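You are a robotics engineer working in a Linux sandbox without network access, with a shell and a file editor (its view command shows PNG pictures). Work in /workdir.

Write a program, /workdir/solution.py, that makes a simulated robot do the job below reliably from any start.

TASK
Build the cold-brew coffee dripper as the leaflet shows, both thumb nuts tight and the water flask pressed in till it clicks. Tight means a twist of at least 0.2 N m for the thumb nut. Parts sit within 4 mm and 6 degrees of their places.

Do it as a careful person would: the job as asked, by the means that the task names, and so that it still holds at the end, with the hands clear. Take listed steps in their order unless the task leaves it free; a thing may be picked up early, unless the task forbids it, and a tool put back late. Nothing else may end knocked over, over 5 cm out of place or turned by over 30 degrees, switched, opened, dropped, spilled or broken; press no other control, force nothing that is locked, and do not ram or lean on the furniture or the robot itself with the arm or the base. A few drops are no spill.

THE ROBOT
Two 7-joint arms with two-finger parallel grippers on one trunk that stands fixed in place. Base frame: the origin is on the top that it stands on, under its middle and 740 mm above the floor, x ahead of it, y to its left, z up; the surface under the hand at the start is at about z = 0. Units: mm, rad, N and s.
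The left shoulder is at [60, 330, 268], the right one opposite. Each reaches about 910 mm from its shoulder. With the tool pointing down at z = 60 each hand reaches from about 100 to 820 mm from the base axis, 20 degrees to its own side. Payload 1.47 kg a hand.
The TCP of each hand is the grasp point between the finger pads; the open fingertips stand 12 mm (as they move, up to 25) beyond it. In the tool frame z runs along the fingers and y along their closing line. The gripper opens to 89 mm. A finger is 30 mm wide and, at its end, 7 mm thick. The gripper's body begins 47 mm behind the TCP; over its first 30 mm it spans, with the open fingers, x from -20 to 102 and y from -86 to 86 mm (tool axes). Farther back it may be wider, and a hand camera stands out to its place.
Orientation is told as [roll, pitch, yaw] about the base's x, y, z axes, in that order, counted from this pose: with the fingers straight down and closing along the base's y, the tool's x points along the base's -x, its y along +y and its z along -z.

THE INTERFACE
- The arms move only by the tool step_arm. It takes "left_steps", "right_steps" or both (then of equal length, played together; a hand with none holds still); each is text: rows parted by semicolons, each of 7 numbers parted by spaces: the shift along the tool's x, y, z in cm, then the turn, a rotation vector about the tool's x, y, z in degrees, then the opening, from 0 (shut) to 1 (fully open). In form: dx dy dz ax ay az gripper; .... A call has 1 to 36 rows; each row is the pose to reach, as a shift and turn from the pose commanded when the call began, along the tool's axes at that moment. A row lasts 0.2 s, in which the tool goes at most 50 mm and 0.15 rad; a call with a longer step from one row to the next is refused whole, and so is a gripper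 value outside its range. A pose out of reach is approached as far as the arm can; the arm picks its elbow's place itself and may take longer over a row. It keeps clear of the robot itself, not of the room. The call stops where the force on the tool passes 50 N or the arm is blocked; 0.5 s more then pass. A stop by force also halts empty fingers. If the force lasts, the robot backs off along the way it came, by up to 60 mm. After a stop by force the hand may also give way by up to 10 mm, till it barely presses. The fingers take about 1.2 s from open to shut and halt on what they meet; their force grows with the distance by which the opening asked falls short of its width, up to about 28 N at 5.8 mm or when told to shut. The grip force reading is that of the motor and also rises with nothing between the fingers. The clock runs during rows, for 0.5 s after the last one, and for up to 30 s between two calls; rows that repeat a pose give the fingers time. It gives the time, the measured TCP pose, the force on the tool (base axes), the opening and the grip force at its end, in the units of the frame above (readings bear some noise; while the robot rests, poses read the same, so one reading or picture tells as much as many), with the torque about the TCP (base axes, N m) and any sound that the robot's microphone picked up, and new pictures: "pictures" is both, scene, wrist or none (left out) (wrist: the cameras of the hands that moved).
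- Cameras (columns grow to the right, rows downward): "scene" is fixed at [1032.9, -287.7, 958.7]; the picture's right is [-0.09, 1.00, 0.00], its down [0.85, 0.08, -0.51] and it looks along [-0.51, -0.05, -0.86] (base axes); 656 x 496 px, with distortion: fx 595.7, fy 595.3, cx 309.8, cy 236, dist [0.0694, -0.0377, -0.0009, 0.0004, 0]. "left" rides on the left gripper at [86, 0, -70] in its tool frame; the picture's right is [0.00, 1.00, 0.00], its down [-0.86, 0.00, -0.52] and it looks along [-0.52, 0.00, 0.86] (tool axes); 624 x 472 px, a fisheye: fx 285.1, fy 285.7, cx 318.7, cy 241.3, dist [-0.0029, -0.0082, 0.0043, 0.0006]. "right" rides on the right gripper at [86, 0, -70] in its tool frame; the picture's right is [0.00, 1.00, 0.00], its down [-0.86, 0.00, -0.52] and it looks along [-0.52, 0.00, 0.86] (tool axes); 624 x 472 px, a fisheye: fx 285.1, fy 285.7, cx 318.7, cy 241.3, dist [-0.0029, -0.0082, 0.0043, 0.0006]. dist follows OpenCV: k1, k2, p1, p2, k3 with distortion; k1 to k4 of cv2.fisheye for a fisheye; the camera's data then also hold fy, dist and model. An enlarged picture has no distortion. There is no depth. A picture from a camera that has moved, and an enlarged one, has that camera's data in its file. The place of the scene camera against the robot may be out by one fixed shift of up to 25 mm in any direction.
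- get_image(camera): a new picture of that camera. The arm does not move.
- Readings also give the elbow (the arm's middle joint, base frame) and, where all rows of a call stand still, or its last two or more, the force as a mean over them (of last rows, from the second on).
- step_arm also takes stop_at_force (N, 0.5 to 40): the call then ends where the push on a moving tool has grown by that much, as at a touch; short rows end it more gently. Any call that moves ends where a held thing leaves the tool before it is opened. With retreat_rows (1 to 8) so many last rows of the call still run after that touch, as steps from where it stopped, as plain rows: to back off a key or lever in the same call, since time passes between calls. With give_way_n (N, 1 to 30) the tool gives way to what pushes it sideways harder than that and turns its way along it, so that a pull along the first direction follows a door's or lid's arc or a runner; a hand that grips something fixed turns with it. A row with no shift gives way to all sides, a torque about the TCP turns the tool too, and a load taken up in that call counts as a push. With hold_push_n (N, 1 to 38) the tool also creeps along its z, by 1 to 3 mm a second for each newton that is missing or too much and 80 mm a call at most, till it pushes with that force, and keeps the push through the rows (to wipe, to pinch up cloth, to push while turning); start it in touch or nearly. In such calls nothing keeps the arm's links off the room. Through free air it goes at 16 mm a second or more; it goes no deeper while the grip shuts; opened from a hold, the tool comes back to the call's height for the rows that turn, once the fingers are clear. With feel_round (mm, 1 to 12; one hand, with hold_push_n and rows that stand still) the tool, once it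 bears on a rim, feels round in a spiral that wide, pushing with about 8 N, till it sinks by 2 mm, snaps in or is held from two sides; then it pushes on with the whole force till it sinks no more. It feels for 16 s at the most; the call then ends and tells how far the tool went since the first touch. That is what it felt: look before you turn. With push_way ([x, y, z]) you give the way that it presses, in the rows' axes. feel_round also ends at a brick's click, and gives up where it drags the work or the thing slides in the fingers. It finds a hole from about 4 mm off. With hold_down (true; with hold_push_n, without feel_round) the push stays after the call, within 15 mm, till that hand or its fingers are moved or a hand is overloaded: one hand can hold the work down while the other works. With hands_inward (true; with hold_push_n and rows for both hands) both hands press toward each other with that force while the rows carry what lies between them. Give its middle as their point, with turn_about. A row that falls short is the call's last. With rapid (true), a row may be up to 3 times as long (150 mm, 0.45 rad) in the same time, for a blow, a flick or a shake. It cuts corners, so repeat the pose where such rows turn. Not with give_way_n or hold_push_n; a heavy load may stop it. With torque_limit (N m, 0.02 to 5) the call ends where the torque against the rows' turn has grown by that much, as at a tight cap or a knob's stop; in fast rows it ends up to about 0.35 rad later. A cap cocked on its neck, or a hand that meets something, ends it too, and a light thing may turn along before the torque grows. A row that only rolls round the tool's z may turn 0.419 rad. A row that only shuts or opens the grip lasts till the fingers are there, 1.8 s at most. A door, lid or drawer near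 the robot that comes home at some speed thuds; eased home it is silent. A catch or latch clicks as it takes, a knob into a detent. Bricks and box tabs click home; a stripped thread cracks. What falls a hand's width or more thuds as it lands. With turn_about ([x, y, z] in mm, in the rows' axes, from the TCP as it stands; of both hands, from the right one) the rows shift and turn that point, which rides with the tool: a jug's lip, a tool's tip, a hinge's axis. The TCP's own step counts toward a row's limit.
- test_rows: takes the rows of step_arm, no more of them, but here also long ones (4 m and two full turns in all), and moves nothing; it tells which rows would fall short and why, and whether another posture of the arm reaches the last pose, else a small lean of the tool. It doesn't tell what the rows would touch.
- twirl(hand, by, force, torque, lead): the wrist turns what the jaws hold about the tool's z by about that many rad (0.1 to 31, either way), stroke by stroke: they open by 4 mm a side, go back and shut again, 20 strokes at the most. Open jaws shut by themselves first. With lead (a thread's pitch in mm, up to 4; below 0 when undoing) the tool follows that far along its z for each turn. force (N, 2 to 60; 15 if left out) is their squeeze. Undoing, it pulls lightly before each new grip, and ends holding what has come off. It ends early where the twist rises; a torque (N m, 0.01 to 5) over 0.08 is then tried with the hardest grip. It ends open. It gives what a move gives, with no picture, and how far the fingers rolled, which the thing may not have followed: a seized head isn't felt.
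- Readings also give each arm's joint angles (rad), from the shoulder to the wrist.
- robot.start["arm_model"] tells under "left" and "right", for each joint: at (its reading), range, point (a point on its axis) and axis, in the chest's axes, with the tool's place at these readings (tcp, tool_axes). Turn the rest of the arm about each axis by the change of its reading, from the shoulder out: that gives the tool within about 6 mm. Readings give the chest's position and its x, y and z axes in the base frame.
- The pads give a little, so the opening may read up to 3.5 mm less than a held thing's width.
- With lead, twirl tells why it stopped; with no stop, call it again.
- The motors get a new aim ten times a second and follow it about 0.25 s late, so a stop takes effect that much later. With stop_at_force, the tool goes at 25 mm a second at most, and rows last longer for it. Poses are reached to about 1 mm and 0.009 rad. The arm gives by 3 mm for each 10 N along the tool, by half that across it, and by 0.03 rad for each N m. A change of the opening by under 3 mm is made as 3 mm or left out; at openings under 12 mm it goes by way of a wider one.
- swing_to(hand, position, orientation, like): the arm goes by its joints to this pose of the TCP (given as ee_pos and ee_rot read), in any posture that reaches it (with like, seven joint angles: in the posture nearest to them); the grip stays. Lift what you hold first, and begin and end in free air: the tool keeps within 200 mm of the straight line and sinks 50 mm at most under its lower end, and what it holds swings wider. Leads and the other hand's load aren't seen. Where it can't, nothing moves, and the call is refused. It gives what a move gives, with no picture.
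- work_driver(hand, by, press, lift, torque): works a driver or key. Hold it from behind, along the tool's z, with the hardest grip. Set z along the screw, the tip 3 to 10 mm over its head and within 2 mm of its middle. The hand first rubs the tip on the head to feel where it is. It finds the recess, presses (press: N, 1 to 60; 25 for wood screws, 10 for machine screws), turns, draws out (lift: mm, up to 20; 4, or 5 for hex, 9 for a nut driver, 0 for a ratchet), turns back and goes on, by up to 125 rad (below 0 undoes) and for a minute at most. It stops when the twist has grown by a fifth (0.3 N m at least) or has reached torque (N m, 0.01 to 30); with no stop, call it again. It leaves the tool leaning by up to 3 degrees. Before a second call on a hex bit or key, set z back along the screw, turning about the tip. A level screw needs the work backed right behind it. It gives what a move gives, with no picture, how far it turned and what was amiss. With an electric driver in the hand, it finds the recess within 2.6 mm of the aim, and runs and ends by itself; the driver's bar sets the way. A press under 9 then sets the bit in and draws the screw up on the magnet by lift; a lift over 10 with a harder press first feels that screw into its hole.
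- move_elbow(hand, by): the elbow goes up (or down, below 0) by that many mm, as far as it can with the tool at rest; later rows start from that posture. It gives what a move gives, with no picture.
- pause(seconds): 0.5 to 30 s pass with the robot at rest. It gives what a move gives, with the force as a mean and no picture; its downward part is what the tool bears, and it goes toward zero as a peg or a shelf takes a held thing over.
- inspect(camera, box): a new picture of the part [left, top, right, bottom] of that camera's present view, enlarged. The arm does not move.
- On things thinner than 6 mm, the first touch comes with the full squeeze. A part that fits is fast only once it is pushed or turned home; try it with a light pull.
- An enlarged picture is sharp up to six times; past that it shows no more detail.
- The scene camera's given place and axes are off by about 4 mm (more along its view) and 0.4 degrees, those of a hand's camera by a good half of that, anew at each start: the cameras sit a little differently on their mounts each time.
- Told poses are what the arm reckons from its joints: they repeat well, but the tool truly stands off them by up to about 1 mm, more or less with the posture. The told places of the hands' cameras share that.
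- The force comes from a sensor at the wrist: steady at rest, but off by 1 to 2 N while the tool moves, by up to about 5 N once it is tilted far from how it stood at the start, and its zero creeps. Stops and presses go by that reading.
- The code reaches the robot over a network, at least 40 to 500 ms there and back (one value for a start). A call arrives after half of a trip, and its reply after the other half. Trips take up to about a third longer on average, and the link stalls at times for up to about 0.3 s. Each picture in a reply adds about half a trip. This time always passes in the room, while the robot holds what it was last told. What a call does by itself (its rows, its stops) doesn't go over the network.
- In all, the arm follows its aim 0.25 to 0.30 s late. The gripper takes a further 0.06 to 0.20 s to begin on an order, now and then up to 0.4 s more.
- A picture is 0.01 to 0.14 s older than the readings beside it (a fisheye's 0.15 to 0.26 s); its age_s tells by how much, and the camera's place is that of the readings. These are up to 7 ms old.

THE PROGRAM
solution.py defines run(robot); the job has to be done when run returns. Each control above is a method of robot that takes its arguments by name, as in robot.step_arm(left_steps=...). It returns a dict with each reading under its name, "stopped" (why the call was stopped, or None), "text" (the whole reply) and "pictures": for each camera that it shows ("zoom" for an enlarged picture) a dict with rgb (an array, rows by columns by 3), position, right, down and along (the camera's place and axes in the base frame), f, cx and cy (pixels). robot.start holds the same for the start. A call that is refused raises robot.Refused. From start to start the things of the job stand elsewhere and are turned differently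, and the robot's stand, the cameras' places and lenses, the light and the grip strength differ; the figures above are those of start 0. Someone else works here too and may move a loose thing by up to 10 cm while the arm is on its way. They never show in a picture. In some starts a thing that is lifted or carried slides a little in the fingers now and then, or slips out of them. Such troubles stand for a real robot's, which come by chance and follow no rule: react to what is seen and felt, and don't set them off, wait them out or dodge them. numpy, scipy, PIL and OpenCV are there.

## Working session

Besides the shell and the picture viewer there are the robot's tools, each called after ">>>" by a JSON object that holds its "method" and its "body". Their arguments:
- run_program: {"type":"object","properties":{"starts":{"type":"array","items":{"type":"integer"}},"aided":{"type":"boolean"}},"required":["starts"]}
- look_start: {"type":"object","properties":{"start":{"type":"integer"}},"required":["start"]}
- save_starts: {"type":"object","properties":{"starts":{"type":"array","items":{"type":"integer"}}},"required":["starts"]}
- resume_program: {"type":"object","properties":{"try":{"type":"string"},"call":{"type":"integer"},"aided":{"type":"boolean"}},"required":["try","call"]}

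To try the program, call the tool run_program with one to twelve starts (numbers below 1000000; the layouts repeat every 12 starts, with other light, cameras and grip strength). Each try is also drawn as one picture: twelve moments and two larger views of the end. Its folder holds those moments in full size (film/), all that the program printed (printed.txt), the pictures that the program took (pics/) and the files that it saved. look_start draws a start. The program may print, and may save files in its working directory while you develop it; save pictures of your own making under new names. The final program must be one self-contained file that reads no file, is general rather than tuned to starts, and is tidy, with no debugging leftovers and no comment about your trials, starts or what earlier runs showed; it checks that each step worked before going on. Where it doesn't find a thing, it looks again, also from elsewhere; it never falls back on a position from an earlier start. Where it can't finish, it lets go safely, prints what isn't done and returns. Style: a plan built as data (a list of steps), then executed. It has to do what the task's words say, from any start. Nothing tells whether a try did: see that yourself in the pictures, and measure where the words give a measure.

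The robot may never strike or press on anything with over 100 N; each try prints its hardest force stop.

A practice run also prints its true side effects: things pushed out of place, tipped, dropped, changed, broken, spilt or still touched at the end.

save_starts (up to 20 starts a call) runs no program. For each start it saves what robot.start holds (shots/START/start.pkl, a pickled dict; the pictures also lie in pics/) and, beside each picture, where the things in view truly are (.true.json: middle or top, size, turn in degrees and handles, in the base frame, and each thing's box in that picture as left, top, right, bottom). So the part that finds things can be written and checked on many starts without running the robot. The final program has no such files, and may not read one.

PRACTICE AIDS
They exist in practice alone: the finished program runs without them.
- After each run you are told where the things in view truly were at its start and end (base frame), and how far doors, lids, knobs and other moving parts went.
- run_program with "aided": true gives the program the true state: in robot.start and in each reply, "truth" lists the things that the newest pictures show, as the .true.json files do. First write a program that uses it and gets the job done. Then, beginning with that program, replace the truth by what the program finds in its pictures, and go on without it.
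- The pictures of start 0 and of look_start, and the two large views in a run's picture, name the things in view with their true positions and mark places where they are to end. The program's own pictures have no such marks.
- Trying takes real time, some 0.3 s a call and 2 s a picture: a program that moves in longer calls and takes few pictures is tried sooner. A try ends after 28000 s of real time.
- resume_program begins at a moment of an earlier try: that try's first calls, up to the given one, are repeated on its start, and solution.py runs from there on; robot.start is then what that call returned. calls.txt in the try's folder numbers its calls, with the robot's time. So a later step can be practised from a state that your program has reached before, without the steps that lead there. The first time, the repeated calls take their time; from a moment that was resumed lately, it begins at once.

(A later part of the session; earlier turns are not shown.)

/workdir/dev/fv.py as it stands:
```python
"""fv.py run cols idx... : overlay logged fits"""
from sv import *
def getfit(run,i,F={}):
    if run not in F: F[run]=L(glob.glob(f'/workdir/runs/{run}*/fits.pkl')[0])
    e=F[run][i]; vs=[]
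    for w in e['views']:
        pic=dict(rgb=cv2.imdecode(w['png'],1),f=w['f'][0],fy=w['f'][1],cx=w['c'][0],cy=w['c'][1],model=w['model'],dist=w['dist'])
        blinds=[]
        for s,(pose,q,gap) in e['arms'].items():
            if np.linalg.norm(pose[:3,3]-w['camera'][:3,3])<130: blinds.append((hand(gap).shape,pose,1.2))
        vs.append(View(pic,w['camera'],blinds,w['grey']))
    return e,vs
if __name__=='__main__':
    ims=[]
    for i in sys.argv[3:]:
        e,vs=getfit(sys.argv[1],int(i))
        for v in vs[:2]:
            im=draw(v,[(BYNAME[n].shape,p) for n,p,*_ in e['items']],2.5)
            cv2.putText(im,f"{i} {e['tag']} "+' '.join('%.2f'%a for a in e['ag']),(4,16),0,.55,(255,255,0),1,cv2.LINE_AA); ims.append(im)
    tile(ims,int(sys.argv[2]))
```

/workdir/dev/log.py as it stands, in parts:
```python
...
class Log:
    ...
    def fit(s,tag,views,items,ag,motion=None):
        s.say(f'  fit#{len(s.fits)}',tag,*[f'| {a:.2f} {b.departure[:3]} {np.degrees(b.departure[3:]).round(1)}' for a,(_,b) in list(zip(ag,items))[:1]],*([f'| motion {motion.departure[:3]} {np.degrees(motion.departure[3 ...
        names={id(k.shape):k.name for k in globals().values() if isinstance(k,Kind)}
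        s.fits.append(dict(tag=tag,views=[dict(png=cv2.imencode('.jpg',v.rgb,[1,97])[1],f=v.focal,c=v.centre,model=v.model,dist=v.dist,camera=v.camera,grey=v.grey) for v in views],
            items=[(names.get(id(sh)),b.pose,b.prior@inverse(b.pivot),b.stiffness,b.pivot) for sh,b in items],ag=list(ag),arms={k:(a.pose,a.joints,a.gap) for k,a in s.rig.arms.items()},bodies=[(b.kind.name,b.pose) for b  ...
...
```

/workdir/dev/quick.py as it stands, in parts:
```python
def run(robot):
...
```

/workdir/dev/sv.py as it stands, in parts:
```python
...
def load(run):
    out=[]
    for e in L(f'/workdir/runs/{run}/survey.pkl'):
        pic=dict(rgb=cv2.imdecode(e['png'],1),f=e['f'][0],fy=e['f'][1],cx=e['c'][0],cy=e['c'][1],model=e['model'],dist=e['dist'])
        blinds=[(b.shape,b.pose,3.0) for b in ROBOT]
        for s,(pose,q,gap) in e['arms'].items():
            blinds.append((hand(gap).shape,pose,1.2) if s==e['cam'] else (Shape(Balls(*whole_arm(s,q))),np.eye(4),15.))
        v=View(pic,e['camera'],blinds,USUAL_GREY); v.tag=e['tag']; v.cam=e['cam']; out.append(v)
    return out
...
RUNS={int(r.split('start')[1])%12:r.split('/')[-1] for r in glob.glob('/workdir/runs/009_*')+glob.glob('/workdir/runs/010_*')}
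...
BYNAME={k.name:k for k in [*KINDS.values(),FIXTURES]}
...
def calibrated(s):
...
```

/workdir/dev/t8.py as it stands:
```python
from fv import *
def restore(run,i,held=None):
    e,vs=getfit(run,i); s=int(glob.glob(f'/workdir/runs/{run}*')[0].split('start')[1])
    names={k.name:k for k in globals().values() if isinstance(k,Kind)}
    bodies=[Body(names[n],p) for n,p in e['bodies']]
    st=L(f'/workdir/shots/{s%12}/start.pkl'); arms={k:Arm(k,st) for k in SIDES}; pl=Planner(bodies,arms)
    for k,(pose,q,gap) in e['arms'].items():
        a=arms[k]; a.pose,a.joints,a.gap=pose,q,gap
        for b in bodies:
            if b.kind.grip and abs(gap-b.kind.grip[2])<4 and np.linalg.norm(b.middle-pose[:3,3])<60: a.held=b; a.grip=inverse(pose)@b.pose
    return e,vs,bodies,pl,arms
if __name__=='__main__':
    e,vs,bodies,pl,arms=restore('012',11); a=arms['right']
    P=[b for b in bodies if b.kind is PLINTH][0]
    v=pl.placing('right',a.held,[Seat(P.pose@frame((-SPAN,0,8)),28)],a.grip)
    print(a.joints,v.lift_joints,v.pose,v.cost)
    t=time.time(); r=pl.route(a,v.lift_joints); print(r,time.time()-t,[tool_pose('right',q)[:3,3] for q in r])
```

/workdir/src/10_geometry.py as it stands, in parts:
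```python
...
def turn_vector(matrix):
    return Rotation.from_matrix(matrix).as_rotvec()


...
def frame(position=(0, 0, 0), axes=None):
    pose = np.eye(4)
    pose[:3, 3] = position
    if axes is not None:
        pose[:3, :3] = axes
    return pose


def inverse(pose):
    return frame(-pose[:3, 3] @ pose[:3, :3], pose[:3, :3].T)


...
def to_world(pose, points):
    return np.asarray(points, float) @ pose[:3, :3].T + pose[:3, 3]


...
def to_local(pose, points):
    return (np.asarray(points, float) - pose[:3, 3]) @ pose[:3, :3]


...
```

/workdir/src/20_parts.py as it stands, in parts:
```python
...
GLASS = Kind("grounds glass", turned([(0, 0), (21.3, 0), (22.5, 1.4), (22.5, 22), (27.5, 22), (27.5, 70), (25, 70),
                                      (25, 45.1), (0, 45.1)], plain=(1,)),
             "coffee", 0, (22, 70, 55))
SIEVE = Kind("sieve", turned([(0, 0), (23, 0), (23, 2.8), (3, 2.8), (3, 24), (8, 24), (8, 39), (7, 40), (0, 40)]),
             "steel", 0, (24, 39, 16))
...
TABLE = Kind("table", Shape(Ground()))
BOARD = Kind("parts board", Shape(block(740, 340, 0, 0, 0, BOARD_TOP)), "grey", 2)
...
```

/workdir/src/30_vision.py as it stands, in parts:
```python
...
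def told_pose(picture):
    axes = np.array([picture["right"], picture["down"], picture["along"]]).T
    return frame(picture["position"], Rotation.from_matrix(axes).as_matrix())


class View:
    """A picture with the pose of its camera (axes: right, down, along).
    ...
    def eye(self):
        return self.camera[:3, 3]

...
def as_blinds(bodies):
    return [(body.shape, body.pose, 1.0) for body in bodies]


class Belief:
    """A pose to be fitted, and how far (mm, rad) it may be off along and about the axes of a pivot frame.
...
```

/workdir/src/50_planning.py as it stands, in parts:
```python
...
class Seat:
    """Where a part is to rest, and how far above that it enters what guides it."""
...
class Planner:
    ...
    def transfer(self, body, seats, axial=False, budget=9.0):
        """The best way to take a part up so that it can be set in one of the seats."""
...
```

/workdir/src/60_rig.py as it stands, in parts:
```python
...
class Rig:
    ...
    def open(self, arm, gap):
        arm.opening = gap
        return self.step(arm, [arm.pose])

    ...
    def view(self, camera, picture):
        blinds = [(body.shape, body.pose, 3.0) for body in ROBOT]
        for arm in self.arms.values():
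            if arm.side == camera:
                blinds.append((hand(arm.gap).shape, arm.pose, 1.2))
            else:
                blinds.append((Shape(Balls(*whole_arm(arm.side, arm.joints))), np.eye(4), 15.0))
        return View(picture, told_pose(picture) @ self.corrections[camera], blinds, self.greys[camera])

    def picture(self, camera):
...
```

```bash
cd /workdir; cat > lg <<'EOF'
#!/bin/sh
# lg run [grep -v pattern]
f=$(ls -d /workdir/runs/$1*)/log.txt
sed -e "s/'right_steps': //; s/'left_steps': //; s/stop_at_force/saf/; s/stopped in row/row/; s/ (right hand): the force on the tool changed by as much as was asked/ TOUCH/" $f | grep -v "${2:-swing_to\|step_arm r {1}}" | cut -c1-${3:-260}
EOF
chmod +x lg; ./lg 013
```

```text
  fit#0 cal | 0.93 [-0.01 -0.11 -0.29] [0. 0. 0.]
===== first post
  fit#1 track | 0.92 [-1.09 -0.2  -1.41] [ 0.  -1.  -1.5]
   [15] t31 step_arm r {3, 'saf': 6} -> [436.8, -187.7, 75.4] F[0.1, 0.2, 0.0] g41.5  
  fit#2 track | 0.81 [ 0.52  0.04 -0.24] [ 0.  -0.   2.2]
   [17] t35 step_arm r {9, 'saf': 6} -> [450.2, -194.9, 44.8] F[0.1, 0.2, 0.0] g41.5  
   [19] t39 step_arm r {5, 'saf': 15} -> [450.5, -195.7, 94.1] F[0.1, 0.2, -0.4] g16.1  
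  fit#3 held | 0.95 [-0.2  -0.86 -0.54] [-0.  -0.6  0.2]
  fit#4 gauge | 0.90 [-0.04  0.86  1.85] [ 0.1  2.1 -0.3] | motion [-0.45  0.06 -0.31] [ 0.2  0.  -0.1] [0.94]
miss [ -4.74  -0.39 -41.13] h 82.13 turn 2.20
   [24] t50 step_arm r {9, 'saf': 5} -> [312.8, -202.6, 168.4] F[-0.3, 0.2, -0.4] g16.1  
  fit#5 gauge | 0.89 [0.35 0.9  0.66] [ 0.2  0.5 -0.2] | motion [ 0.44 -0.28  0.17] [ 0.  0. -0.] [0.93]
miss [  0.15  -0.73 -10.24] h 41.24 turn 0.72
   [26] t52 step_arm r {3, 'saf': 5} -> [313.5, -202.2, 157.9] F[-0.1, 0.2, -0.1] g16.1  
  fit#6 gauge | 0.90 [-0.41  0.99  0.02] [ 0.2  0.2 -0.3] | motion [-0.04  0.13 -0.09] [ 0.   0.  -0.1] [0.86]
miss [-0.3  -0.39 -1.87] h 30.87 turn 0.22
   [28] t54 step_arm r {1, 'saf': 5} -> [313.3, -202.2, 155.9] F[-0.2, 0.0, -0.1] g16.1  
   [29] t60 step_arm r {23, 'saf': 5} -> [313.6, -202.5, 125.9] F[-0.2, 0.1, 0.5] g16.1 row 22 TOUCH 
stop at -1.26 [-0.2  0.1  0.5]
   [31] t64 step_arm r {7, 'saf': 8} -> [351.4, -164.0, 148.4] F[-0.3, 0.0, 0.1] g42.0  
  fit#7 gauge | 0.93 [ 0.08 -0.56  0.07] [-0.2 -0.4 -1.5] | motion [0.51 0.38 0.11] [-0.1  0.1 -0. ] [0.91]
DONE first post [ 0.61  0.33 -1.19] 0.69
===== second post
  fit#8 track | 0.94 [ 0.48 -0.34 -1.32] [ 0.1 -1.   2.7]
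   [38] t76 step_arm r {3, 'saf': 6} -> [486.3, -138.3, 75.5] F[0.6, -0.1, -0.1] g42.0  
  fit#9 track | 0.98 [ 1.08 -0.37 -0.08] [-0.1  0.5 -2.1]
   [40] t80 step_arm r {9, 'saf': 6} -> [495.8, -149.1, 43.4] F[0.3, 0.1, 0.0] g42.0  
   [42] t84 step_arm r {5, 'saf': 15} -> [496.2, -148.3, 92.9] F[0.2, 0.2, -0.4] g16.1  
  fit#10 held | 0.94 [-0.8  -0.71 -0.38] [ 0.2 -0.8  0.2]
  fit#11 gauge | 0.88 [ 0.49 -0.91  3.25] [0.2 1.7 0.1] | motion [-0.59  0.67 -0.25] [ 0.  -0.2  0. ] [0.95 0.  ]
miss [ -1.77   2.03 -41.92] h 82.92 turn 1.72
   [48] t95 step_arm r {9, 'saf': 5} -> [419.9, -335.4, 167.6] F[-0.1, 0.2, -0.3] g16.1  
  fit#12 gauge | 0.92 [ 0.27 -0.82  0.53] [0.1 2.1 0.3] | motion [ 0.04 -0.41 -0.08] [ 0.  -0.1 -0. ] [0.9 0. ]
miss [ -1.27   2.54 -11.  ] h 42.00 turn 2.06
   [50] t97 step_arm r {3, 'saf': 5} -> [421.3, -335.1, 156.0] F[0.0, 0.2, -0.6] g16.1  
  fit#13 gauge | 0.91 [-0.09 -1.03 -0.13] [ 0.2 -0.4  0.2] | motion [0.12 0.07 0.23] [ 0.1  0.  -0. ] [0.85 0.  ]
miss [-0.14 -1.1  -1.32] h 30.32 turn 0.40
   [52] t100 step_arm r {1, 'saf': 5} -> [421.3, -336.2, 154.7] F[-0.1, 0.4, -0.6] g16.1  
   [53] t103 step_arm r {23, 'saf': 5} -> [420.9, -335.8, 132.4] F[-0.5, 0.4, -0.2] g16.1 row 14 TOUCH 
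stop at 6.62 [-0.5  0.4 -0.2]
   [54] t108 step_arm r {2, 'hold_push_n': 10, 'feel_round': 3, 'push_way': [0.9253660123374461, 0.0034116276081213592, 0.3790594992976134]} -> [420.0, -335.4, 125.7] F[-0.5, 0.3, 0.7] g16.1 row 2 (right hand): it sank and bears again, or is held from two side
felt -0.12 [-0.5  0.3  0.7]
   [56] t112 step_arm r {6, 'saf': 8} -> [458.6, -375.0, 148.3] F[-0.4, 0.4, 0.5] g42.0  
  fit#14 gauge | 0.91 [-0.16  0.94 -1.25] [ 0.2 -0.6  2.1] | motion [-0.48 -0.35  0.43] [0.1 0.1 0.1] [0.7 0. ]
DONE second post [ 1.07  0.97 -1.37] 0.99
===== carafe
  fit#15 track | 0.75 [-0.93 -1.76  0.15] [-1.5  0.2 -0. ]
   [62] t123 step_arm r {3, 'saf': 6} -> [213.7, -334.2, 70.5] F[0.0, 0.2, -0.1] g84.0  
  fit#16 track | 0.84 [-0.19  0.24 -0.14] [ 0.  -0.9 -0. ]
   [64] t127 step_arm r {9, 'saf': 6} -> [200.9, -314.3, 46.5] F[-0.2, 0.1, -0.2] g84.0  
   [66] t132 step_arm r {5, 'saf': 15} -> [201.6, -315.0, 97.1] F[-0.3, 0.2, -1.0] g57.6  
  fit#17 held | 0.89 [-1.07 -0.2  -0.15] [-0.4 -3.5  0. ]
  fit#18 gauge | 0.71 [ 1.23  0.61 -0.07] [-1.  -0.6  0. ] | motion [-0.05 -0.16 -0.25] [ 0.  -0.  -0.1] [0.93 0.79 0.76]
miss [   0.25    1.42 -121.28] h 140.28 turn 0.83
   [72] t146 step_arm r {25, 'saf': 5} -> [358.0, -263.8, 105.3] F[-0.1, 0.1, -0.9] g57.6  
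  fit#19 gauge | 0.81 [ 1.64  0.26 -0.23] [-1.1  0.1  0. ] | motion [ 0.36 -0.2   0.33] [-0.2  0.1 -0.1] [0.9  0.88 0.77]
miss [ 2.    0.65 -8.96] h 17.96 turn 0.24
   [74] t149 step_arm r {2, 'saf': 5} -> [360.1, -263.7, 97.2] F[0.1, 0.2, -1.3] g57.6  
  fit#20 gauge | 0.90 [ 0.59  0.21 -0.55] [-0.1 -0.3 -0. ] | motion [-0.1  -0.02  0.03] [0. 0. 0.] [0.95 0.87 0.91]
miss [-0.18  1.22 -2.08] h 9.08 turn 0.94
   [76] t151 step_arm r {1, 'saf': 5} -> [359.9, -262.8, 94.5] F[-0.1, 0.0, -1.0] g57.6  
   [77] t154 step_arm r {13, 'saf': 5} -> [359.9, -262.7, 89.6] F[-0.1, 0.3, 0.1] g57.6 row 9 TOUCH 
stop at 1.97 [-0.1  0.3  0.1]
   [79] t158 step_arm r {8, 'saf': 8} -> [392.2, -229.4, 142.1] F[0.0, 0.2, -0.2] g74.0  
  fit#21 gauge | 0.63 [ 0.36  0.11 -1.08] [ 3.   1.4 -0. ] | motion [ 0.23 -0.04 -0.16] [ 0. -0.  0.] [0.95 0.76 0.8 ]
DONE carafe [-0.58  0.35  0.9 ] 3.16
===== wide shelf
  fit#22 track | 0.93 [0.08 0.34 0.98] [-1.1  0.   0.1]
   [85] t176 step_arm r {3, 'saf': 6} -> [510.2, -396.2, 73.5] F[0.0, 0.1, -0.3] g88.8  
  fit#23 track | 0.95 [ 0.05  0.42 -0.06] [0. 0. 0.]
   [87] t180 step_arm r {9, 'saf': 6} -> [510.6, -396.7, 38.3] F[0.1, 0.1, -0.4] g88.8  
   [89] t185 step_arm r {5, 'saf': 15} -> [510.1, -395.9, 88.0] F[0.0, 0.0, -0.8] g73.2  
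  fit#24 held | 0.95 [ 0.48  0.47 -0.5 ] [-0.6 -0.2 -0.1]
REFUSED Refused: it found no way there; nothing moved [-1.4   0.6   1.32  2.23 -0.79  0.91  0.29] [-0.91 -0.74  0.88  2.25 -0.26  0.93  0.82]
REFUSED Refused: it found no way there; nothing moved [-1.42  0.45  1.35  2.23 -0.82  0.85  0.31] [-0.91 -0.74  0.88  2.25 -0.26  0.93  0.82]
  fit#25 gauge | 0.95 [ 0.36 -1.65  0.09] [-0.6  0.2  0.1] | motion [0.83 0.55 0.17] [-0.2  0.2  0.1] [0.92 0.75 0.32 0.82]
miss [ -2.    -0.75 -33.1 ] h 170.10 turn 0.15
   [95] t196 step_arm r {7, 'saf': 5} -> [353.4, -269.8, 298.1] F[0.1, 0.3, -1.1] g73.2  
  fit#26 gauge | 0.95 [-0.12 -1.64 -0.19] [-0.6 -0.  -0. ] | motion [ 0.15  0.12 -0.11] [-0. -0.  0.] [0.92 0.89 0.37 0.82]
miss [  0.25   0.16 -33.5 ] h 136.50 turn 0.09
   [97] t200 step_arm r {7, 'saf': 5} -> [353.2, -270.3, 264.9] F[-0.1, 0.1, -0.6] g73.2  
  fit#27 gauge | 0.60 [-0.19 -0.84  0.75] [-1.   0.2 -1. ] | motion [-0.13  0.29  0.28] [-0.1 -0.   0. ] [0.89 0.84 0.45 0.61]
miss [ 1.41  1.42 -2.55] h 103.55 turn 1.15
   [99] t202 step_arm r {1, 'saf': 5} -> [355.5, -268.3, 262.9] F[0.0, 0.0, -0.8] g73.2  
   [100] t205 step_arm r {36, 'saf': 5} -> [354.8, -268.1, 250.2] F[-0.1, 0.0, -1.0] g73.2 row 11 TOUCH 
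stop at 88.45 [-0.1  0.  -1. ]
   [101] t211 step_arm r {2, 'hold_push_n': 10, 'feel_round': 3, 'push_way': [0.006999942833473394, -0.01599892536039713, 0.999847505966605]} -> [356.0, -266.5, 242.0] F[-0.6, 0.5, 0.7] g73.2 row 2 (right hand): it sank and bears again, or is held from two sid
felt 80.26 [-0.6  0.5  0.7]
   [103] t215 step_arm r {6, 'saf': 8} -> [355.3, -266.5, 301.9] F[0.0, 0.2, -0.2] g88.8  
  fit#28 gauge | 0.36 [-0.25 -0.   -0.6 ] [-0.1  1.1  1.3] | motion [-0.31  0.14  1.41] [-0.1 -0.   0. ] [0.85 0.67 0.17 0.89]
DONE wide shelf [-0.97 -3.9  78.8 ] 1.61
===== grounds glass
  fit#29 track | 0.92 [0.69 0.07 0.45] [ 0.2 -1.2  0. ]
   [109] t225 step_arm r {3, 'saf': 6} -> [226.6, -95.3, 106.5] F[0.0, -0.1, -0.2] g80.8  
  fit#30 track | 0.92 [-0.08  0.02  0.05] [-0.  0.  0.]
   [111] t229 step_arm r {9, 'saf': 6} -> [226.6, -95.8, 70.9] F[0.0, 0.1, -0.1] g80.8  
   [113] t233 step_arm r {5, 'saf': 15} -> [225.0, -95.8, 121.3] F[-0.1, 0.0, -1.4] g54.8  
  fit#31 held | 0.94 [-0.2  -0.14  0.16] [-0. -0.  0.]
  fit#32 gauge | 0.68 [ 0.06 -1.2   1.25] [-1.4  0.9 -0. ] | motion [ 0.6  -0.82 -2.42] [ 0.4  0.1 -0.1] [0.9  0.86 0.9  0.66 0.88]
miss [ -0.15  -0.58 -35.83] h 72.83 turn 1.47
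   [118] t242 step_arm r {8, 'saf': 5} -> [353.5, -270.0, 225.5] F[-0.1, 0.0, -1.2] g54.8  
  fit#33 gauge | 0.76 [ 0.52 -1.04  0.26] [-1.8 -0.2  0. ] | motion [ 0.35 -0.69 -0.85] [0.3 0.2 0. ] [0.92 0.82 0.77 0.77 0.94]
miss [ -0.13  -0.21 -10.39] h 37.39 turn 0.52
   [120] t245 step_arm r {3, 'saf': 5} -> [354.2, -270.2, 215.6] F[0.1, 0.0, -1.1] g54.8  
  fit#34 gauge | 0.58 [ 0.63  0.39 -0.55] [-0.3  0.3  0. ] | motion [ 0.66 -0.58  0.1 ] [ 0.1  0.1 -0. ] [0.91 0.81 0.   0.41 0.94]
miss [ 2.19 -0.41 -1.4 ] h 26.40 turn 1.15
   [122] t247 step_arm r {1, 'saf': 5} -> [355.0, -271.4, 214.1] F[-0.1, 0.0, -1.1] g54.8  
   [123] t252 step_arm r {22, 'saf': 5} -> [356.1, -271.0, 189.1] F[-0.4, 0.1, 0.3] g54.8 row 21 TOUCH 
stop at -0.29 [-0.4  0.1  0.3]
   [125] t257 step_arm r {7, 'saf': 8} -> [355.3, -272.3, 248.9] F[-0.2, -0.1, -0.5] g81.1  
  fit#35 gauge | 0.94 [1.93 0.33 0.45] [-0.3 -0.3  0. ] | motion [-0.75  0.35 -0.16] [ 0.  -0.2  0.1] [0.95 0.91 0.92 0.92 0.94]
DONE grounds glass [-0.66 -0.49  0.52] 0.11
===== sieve
  fit#36 track | 0.76 [ 0.24  3.32 -8.23] [-0.7 -1.4 -0. ]
   [131] t296 step_arm r {4, 'saf': 6} -> [378.3, 4.1, 90.7] F[0.0, 0.1, -0.2] g42.0  
  fit#37 track | 0.78 [0.4  0.14 1.36] [-0.1  0.1 -0. ]
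   [133] t300 step_arm r {9, 'saf': 6} -> [378.5, 3.2, 56.4] F[0.0, 0.1, -0.3] g42.0  
   [135] t304 step_arm r {5, 'saf': 15} -> [377.7, 4.4, 107.0] F[0.1, 0.0, -0.8] g15.6  
  fit#38 held | 0.77 [-0.29 -1.64  1.77] [ 0.1  0.6 -0. ]
Traceback (most recent call last):
  File "solution.py", line 1774, in run
    LOG.say('=====',step.name); b.install(step)
                                ~~~~~~~~~^^^^^^
  File "solution.py", line 1694, in install
    raise Setback("no placing")
<run_path>.Setback: no placing
```

```bash
cd /workdir/dev; cat > t10.py <<'EOF'
from fv import *
for i in range(1,39):
    e,vs=getfit('013',i); p,q,g=e['arms']['right']; m=inverse(p)@vs[0].camera
    if i==1: m0=m
    n,pose=e['items'][0][:2]; k=BYNAME[n]
    print(i,e['tag'],m[:3,3].round(2),np.degrees(turn_vector(m0[:3,:3].T@m[:3,:3])).round(2),g, to_local(p,to_world(pose,Z*np.mean(k.grip[:2]))).round(2) if e['tag']!='track' else '')
EOF
python3 t10.py; python3 fv.py 013 3 24 26 27 31 33 34
```

```text
1 track [ 90.03  -1.79 -75.48] [0. 0. 0.] 41.5 
2 track [ 90.19  -1.93 -75.72] [-0.05 -0.04 -0.04] 41.5 
3 held [ 89.89  -1.68 -75.9 ] [ 0.08 -0.1   0.03] 16.1 [ 9.51 -0.8  23.85]
4 gauge [ 87.72  -0.05 -76.11] [ 0.01 -0.02  0.  ] 16.1 [ 7.99  0.85 23.12]
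5 gauge [ 87.94   0.1  -76.34] [-0.03 -0.03  0.02] 16.1 [ 7.43  0.9  23.26]
6 gauge [ 87.8    0.07 -76.22] [-0.03 -0.08  0.01] 16.1 [ 7.73  0.77 23.02]
7 gauge [ 88.08  -0.08 -76.63] [0.03 0.03 0.04] 42.0 [ 8.28  1.01 80.56]
8 track [ 90.18  -1.61 -75.74] [ 0.08 -0.04  0.04] 42.0 
9 track [ 90.13  -1.59 -75.94] [-0.01 -0.08  0.01] 42.0 
10 held [ 89.84  -2.01 -75.68] [0.06 0.04 0.05] 16.1 [ 9.53 -0.88 23.74]
11 gauge [ 88.1   -1.72 -77.58] [ 0.06 -0.02  0.07] 16.1 [ 6.67 -0.83 23.01]
12 gauge [ 88.52  -1.71 -77.43] [ 0.06 -0.01  0.04] 16.1 [ 6.37 -0.75 23.1 ]
13 gauge [ 88.45  -2.1  -77.24] [ 0.05 -0.02  0.03] 16.1 [ 6.62 -1.18 23.1 ]
14 gauge [ 88.18  -1.96 -77.39] [0.08 0.02 0.08] 42.0 [ 7.62 -0.64 82.45]
15 track [ 88.8   -2.1  -76.89] [-0.   -0.02  0.04] 84.0 
16 track [ 88.81  -1.89 -77.25] [ 0.04 -0.09  0.02] 84.0 
17 held [ 89.2   -1.67 -77.31] [ 0.09 -0.06 -0.01] 57.6 [ 5.66 -0.24 14.54]
18 gauge [ 88.11  -0.12 -76.51] [ 0.05 -0.07  0.  ] 57.6 [ 4.73  0.59 15.18]
19 gauge [ 88.08   0.26 -76.6 ] [ 0.06 -0.06 -0.01] 57.6 [ 3.93  0.47 16.44]
20 gauge [ 87.92  -0.1  -76.46] [ 0.05 -0.05 -0.  ] 57.6 [ 3.42  0.79 16.97]
21 gauge [ 88.41  -0.13 -76.77] [0.01 0.05 0.03] 74.0 [ 2.86  1.65 88.4 ]
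22 track [ 89.68  -0.14 -76.5 ] [-0.02 -0.09  0.05] 88.8 
23 track [ 89.72  -0.48 -76.49] [ 0.06 -0.07  0.04] 88.8 
24 held [ 89.45  -0.41 -76.18] [-0.03 -0.04  0.09] 73.2 [-0.34  0.58 13.78]
25 gauge [ 89.22  -2.69 -76.8 ] [0.04 0.   0.03] 73.2 [-0.41 -1.48 13.2 ]
26 gauge [ 89.32  -2.68 -76.4 ] [ 0.04 -0.01  0.01] 73.2 [-0.31 -1.51 13.6 ]
27 gauge [ 89.22  -2.69 -76.7 ] [ 0.04 -0.02  0.03] 73.2 [-0.34 -0.64 13.25]
28 gauge [ 89.37  -2.71 -76.42] [0.08 0.06 0.03] 88.8 [-1.45 -0.69 72.24]
29 track [ 89.92  -1.43 -76.39] [ 0.03 -0.01  0.  ] 80.8 
30 track [ 89.89  -1.43 -76.33] [ 0.06  0.01 -0.02] 80.8 
31 held [ 89.84  -1.26 -76.71] [ 0.03 -0.06  0.04] 54.8 [-0.14 -0.14 12.96]
32 gauge [ 89.07  -2.78 -76.42] [ 0.02 -0.03  0.  ] 54.8 [-0.1  -0.89 12.81]
33 gauge [ 89.09  -2.72 -76.66] [ 0.05 -0.01  0.03] 54.8 [-0.62 -0.83 12.96]
34 gauge [ 88.99  -2.72 -76.56] [ 0.05 -0.02  0.05] 54.8 [-1.15  0.51 13.71]
35 gauge [ 89.11  -2.65 -76.6 ] [ 0.06 -0.02 -0.01] 81.1 [-0.27 -1.05 73.31]
36 track [ 89.41  -2.39 -76.28] [-0.01 -0.03  0.06] 42.0 
37 track [ 89.09  -2.61 -76.44] [ 0.08 -0.09  0.08] 42.0 
38 held [ 89.12  -2.75 -76.29] [ 0.02 -0.06  0.04] 15.6 [-0.12 -1.64 18.37]
```

View /workdir/pics/m.png

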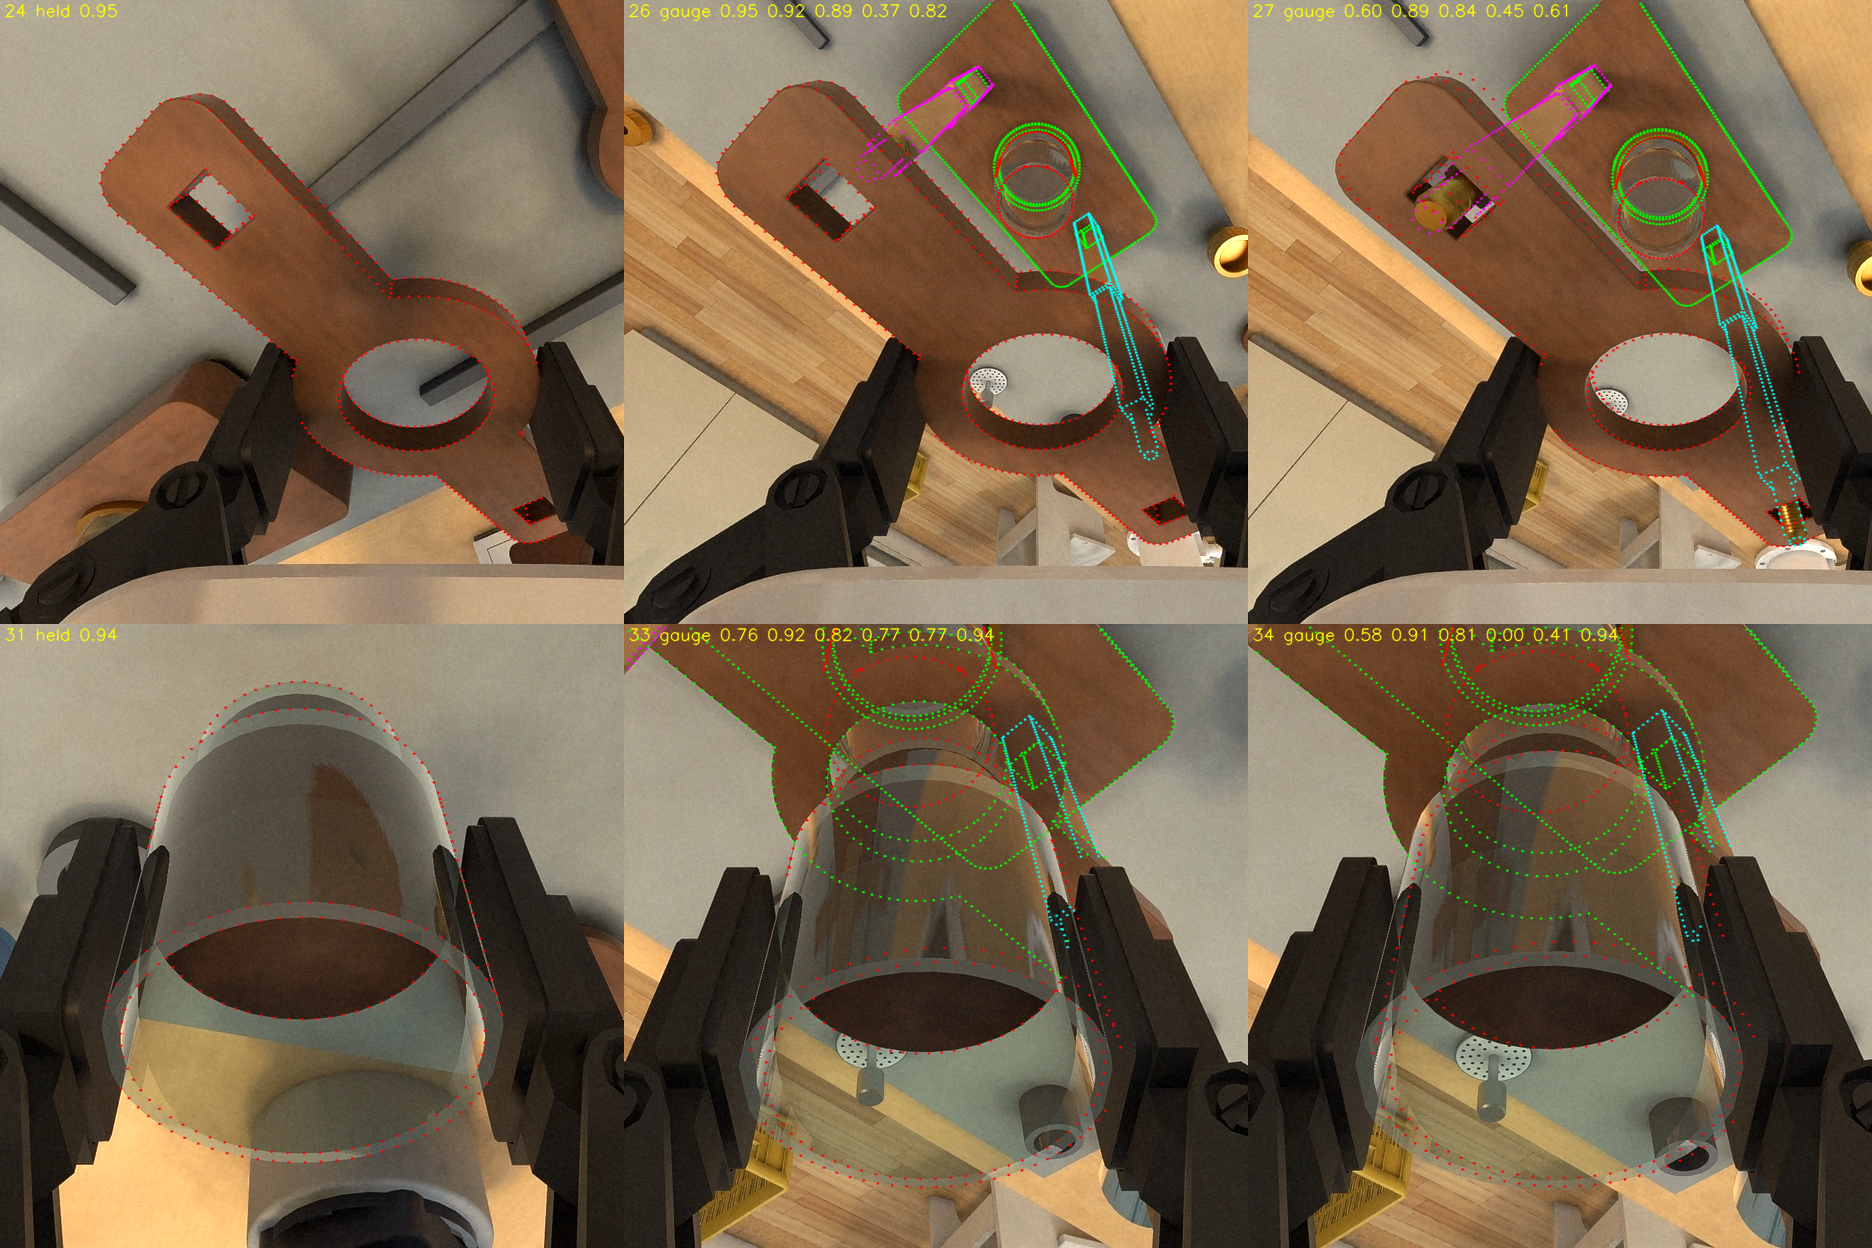

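```bash
cd /workdir/dev; cat > t10.py <<'EOF'
from fv import *
def solve(P,C):
    A=np.vstack([np.hstack([p[:3,:3],np.eye(3)]) for p in P]); b=np.concatenate([c[:3,3]-p[:3,3] for p,c in zip(P,C)])
    x=np.linalg.lstsq(A,b,rcond=None)[0]; r=(A@x-b).reshape(-1,3); print(x.round(2),r.std(0).round(2),np.abs(r).max().round(2))
P=[];C=[]
for i in range(1,39):
    e,vs=getfit('013',i); P.append(e['arms']['right'][0]); C.append(vs[0].camera)
solve(P,C)
for s in range(12):
    E=[e for e in L(f'/workdir/runs/{RUNS[s]}/survey.pkl') if e['cam']=='right']
    solve([e['arms']['right'][0] for e in E],[e['camera'] for e in E])
st=L('/workdir/shots/0/start.pkl'); print({k:v for k,v in st['pictures']['right'].items() if k!='rgb'}, st['right_ee_rot'])
EOF
python3 t10.py
```

```text
[ 88.38  -1.41 -75.73   1.3   -0.77   0.73] [0.13 0.17 0.15] 0.39
[ 85.69   0.03 -69.87   1.35  -0.76   1.13] [0.08 0.12 0.12] 0.26
[ 85.66  -0.02 -70.14   0.61   0.99   0.71] [0.13 0.16 0.08] 0.36
[ 85.64   0.07 -70.64   1.15  -0.24   0.21] [0.15 0.09 0.16] 0.32
[ 85.6   -0.14 -70.89  -0.14  -1.24   0.02] [0.14 0.12 0.17] 0.37
[ 85.61  -0.02 -70.58  -0.52  -1.32   0.36] [0.22 0.16 0.19] 0.44
[ 85.72   0.09 -69.82  -0.74   1.15   1.06] [0.11 0.15 0.1 ] 0.32
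[ 85.61  -0.04 -70.31  -1.39  -0.6    0.58] [0.15 0.12 0.17] 0.35
[ 85.77   0.06 -69.83  -0.94  -0.51   0.97] [0.12 0.13 0.13] 0.33
[ 85.55   0.16 -70.27  -0.88   0.7    0.59] [0.21 0.25 0.12] 0.59
[ 85.65  -0.04 -70.31  -0.73  -1.23   0.64] [0.08 0.18 0.18] 0.36
[ 85.59   0.07 -70.66   0.66   1.23   0.36] [0.16 0.12 0.15] 0.32
[ 85.66   0.   -70.53  -0.87  -0.53   0.19] [0.17 0.1  0.17] 0.45
{'position': array([ 320.5, -497.8,  355.7]), 'right': array([ 0.,  1., -0.]), 'down': array([0.855, 0.   , 0.518]), 'along': array([ 0.518, -0.   , -0.855]), 'f': 285.1, 'cx': 318.7, 'cy': 241.3, 'fy': 285.7, 'dist': array([-0.003, -0.008,  0.004,  0.001]), 'model': 'fisheye', 'age_s': 0.261} [0.0, -0.002, 0.0]
```

```bash
cd /workdir; python3 - <<'EOF'
s=open('src/60_rig.py').read()
s=s.replace('''        return View(picture, told_pose(picture) @ self.corrections[camera], blinds, self.greys[camera])
''','''        pose = told_pose(picture)
        if camera in self.arms:
            pose[:3, 3] = to_world(self.arms[camera].pose, self.arms[camera].mount[:3, 3])
        return View(picture, pose @ self.corrections[camera], blinds, self.greys[camera])
''')
open('src/60_rig.py','w').write(s)
s=open('dev/sv.py').read()
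s=s.replace("        v=View(pic,e['camera']","        if e['cam']!='scene': e['camera'][:3,3]=to_world(e['arms'][e['cam']][0],(85.65,0,-70.3))\n        v=View(pic,e['camera']")
open('dev/sv.py','w').write(s)
EOF
cd dev; cat > t11.py <<'EOF'
from t8 import *
import cProfile,pstats
for s in range(12):
    V,P,info=calibrated(s); print(s,P[:3,3].round(1),info['right'][0].round(2),info['right'][2][:3].round(1),(info['left'][1][:3,3]-P[:3,3]).round(1))
e,vs,bodies,pl,arms=restore('013',35)
items=[(BYNAME[n].shape,Belief(p,1,.01)) for n,p,*_ in e['items']]
others=as_blinds([b for b in bodies if b.kind not in (TABLE,BOARD) and not any(np.allclose(b.pose,p,atol=5) for n,p,*_ in e['items'])])
cProfile.run("print(fit(items,vs,others))",'/tmp/p'); pstats.Stats('/tmp/p').sort_stats('cumtime').print_stats(12)
EOF
python3 t11.py | cut -c1-150
```

```text
0 [ 353.4 -268.9   10.6] 0.92 [-1.2  0.4 -5.9] [-0.5  0.9 -0.2]
1 [ 353.8 -269.1   10.2] 0.92 [ 0.4  0.7 -1.1] [-0.4  1.1 -0.2]
2 [ 353.3 -268.7   10.6] 0.91 [-0.6  0.1  0.1] [0.4 0.2 0. ]
3 [ 352.4 -269.1   10.7] 0.9 [-1.6  1.4 -3.2] [ 1.   0.1 -0.4]
4 [ 353.3 -268.5   11.7] 0.93 [-1.2  1.1 -1.1] [-0.6 -0.5 -0.4]
5 [ 353.8 -268.6   11.4] 0.92 [-2.  -0.  -1.2] [-0.2 -0.1 -0.1]
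6 [ 354.  -268.     9.1] 0.92 [-2.  -3.   3.6] [-1.1 -1.1  0.7]
7 [ 354.4 -268.9   10.9] 0.91 [-1.6 -0.6  3. ] [-0.4 -0.   0.7]
8 [ 353.4 -268.4   11.2] 0.91 [ 0.8  1.3 -0.4] [ 0.4 -0.4 -0.2]
9 [ 352.9 -268.6   11.2] 0.9 [-1.4 -0.9 -1.2] [ 0.3 -0.  -0.7]
10 [ 353.3 -268.8   10.6] 0.9 [-1.7  0.2 -5.6] [ 0.3 -0.1  0.3]
11 [ 352.5 -269.2   12.4] 0.93 [ 3.1  0.9 -5.3] [ 0.9  0.  -0.1]
[0.938 0.941 0.914 0.924 0.931 0.941]
Tue Dec 29 01:10:39 2026    /tmp/p

         183946 function calls (183940 primitive calls) in 0.543 seconds

   Ordered by: cumulative time
   List reduced from 251 to 12 due to restriction <12>

   ncalls  tottime  percall  cumtime  percall filename:lineno(function)
        1    0.000    0.000    0.543    0.543 {built-in method builtins.exec}
        1    0.000    0.000    0.543    0.543 <string>:1(<module>)
        1    0.030    0.030    0.543    0.543 <string>:578(fit)
       30    0.001    0.000    0.415    0.014 <string>:534(visible_edges)
      480    0.066    0.000    0.367    0.001 <string>:287(hides)
       30    0.007    0.000    0.296    0.010 <string>:483(shows)
     1780    0.005    0.000    0.246    0.000 <string>:270(distance)
       30    0.001    0.000    0.118    0.004 <string>:281(edges)
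     2768    0.073    0.000    0.109    0.000 <string>:121(__call__)
     1661    0.053    0.000    0.090    0.000 <string>:219(distance)
     1373    0.020    0.000    0.075    0.000 <string>:151(distance)
       30    0.019    0.001    0.067    0.002 <string>:502(match_edges)
```

```bash
cd /workdir/dev; cat > t11.py <<'EOF'
from t8 import *
import cProfile,pstats
e,vs,bodies,pl,arms=restore('013',35)
b=[b for b in bodies if b.kind is SIEVE][0]; g=[b for b in bodies if b.kind is GLASS][0]
cProfile.run("v=pl.transfer(b,[Seat(g.pose@frame((0,0,45.1)),25)])",'/tmp/p'); pstats.Stats('/tmp/p').sort_stats('cumtime').print_stats(22)
print(v.cost,inverse(v.grip))
EOF
python3 t11.py | cut -c1-150 | tail -36
```

```text
Tue Dec 29 01:12:52 2026    /tmp/p

         21983884 function calls in 88.336 seconds

   Ordered by: cumulative time
   List reduced from 216 to 22 due to restriction <22>

   ncalls  tottime  percall  cumtime  percall filename:lineno(function)
        1    0.000    0.000   88.338   88.338 {built-in method builtins.exec}
        1    0.000    0.000   88.338   88.338 <string>:1(<module>)
        1    0.010    0.010   88.338   88.338 <string>:1192(transfer)
      392    0.108    0.000   87.511    0.223 <string>:1169(best_visit)
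     5212    0.332    0.000   83.430    0.016 <string>:1130(visit)
    32624    9.156    0.000   50.346    0.002 <string>:422(gaps)
     4368    0.529    0.000   46.520    0.011 <string>:1111(good_postures)
     5030    0.432    0.000   42.231    0.008 <string>:1096(arm_gaps)
    22233    0.197    0.000   36.448    0.002 <string>:1003(hand_gaps)
  2460210   26.461    0.000   26.461    0.000 {method 'reduce' of 'numpy.ufunc' objects}
    15090    8.672    0.001   21.625    0.001 <string>:1014(ball_gaps)
   108379    0.424    0.000   18.066    0.000 <string>:270(distance)
   231608    8.618    0.000   11.908    0.000 <string>:121(__call__)
   142287    2.708    0.000   10.290    0.000 <string>:151(distance)
      184    0.004    0.000    7.181    0.039 <string>:1188(placing)
    89321    0.882    0.000    5.207    0.000 <string>:183(distance)
    10060    0.166    0.000    5.124    0.001 <string>:1019(whole_arm)
   584599    0.332    0.000    4.770    0.000 {method 'max' of 'numpy.ndarray' objects}
   579054    0.342    0.000    4.682    0.000 {method 'min' of 'numpy.ndarray' objects}


0.35363747938541173 [[-0.    -1.     0.     0.   ]
 [-1.     0.     0.     0.   ]
 [ 0.     0.    -1.    52.209]
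 [ 0.     0.     0.     1.   ]]
```

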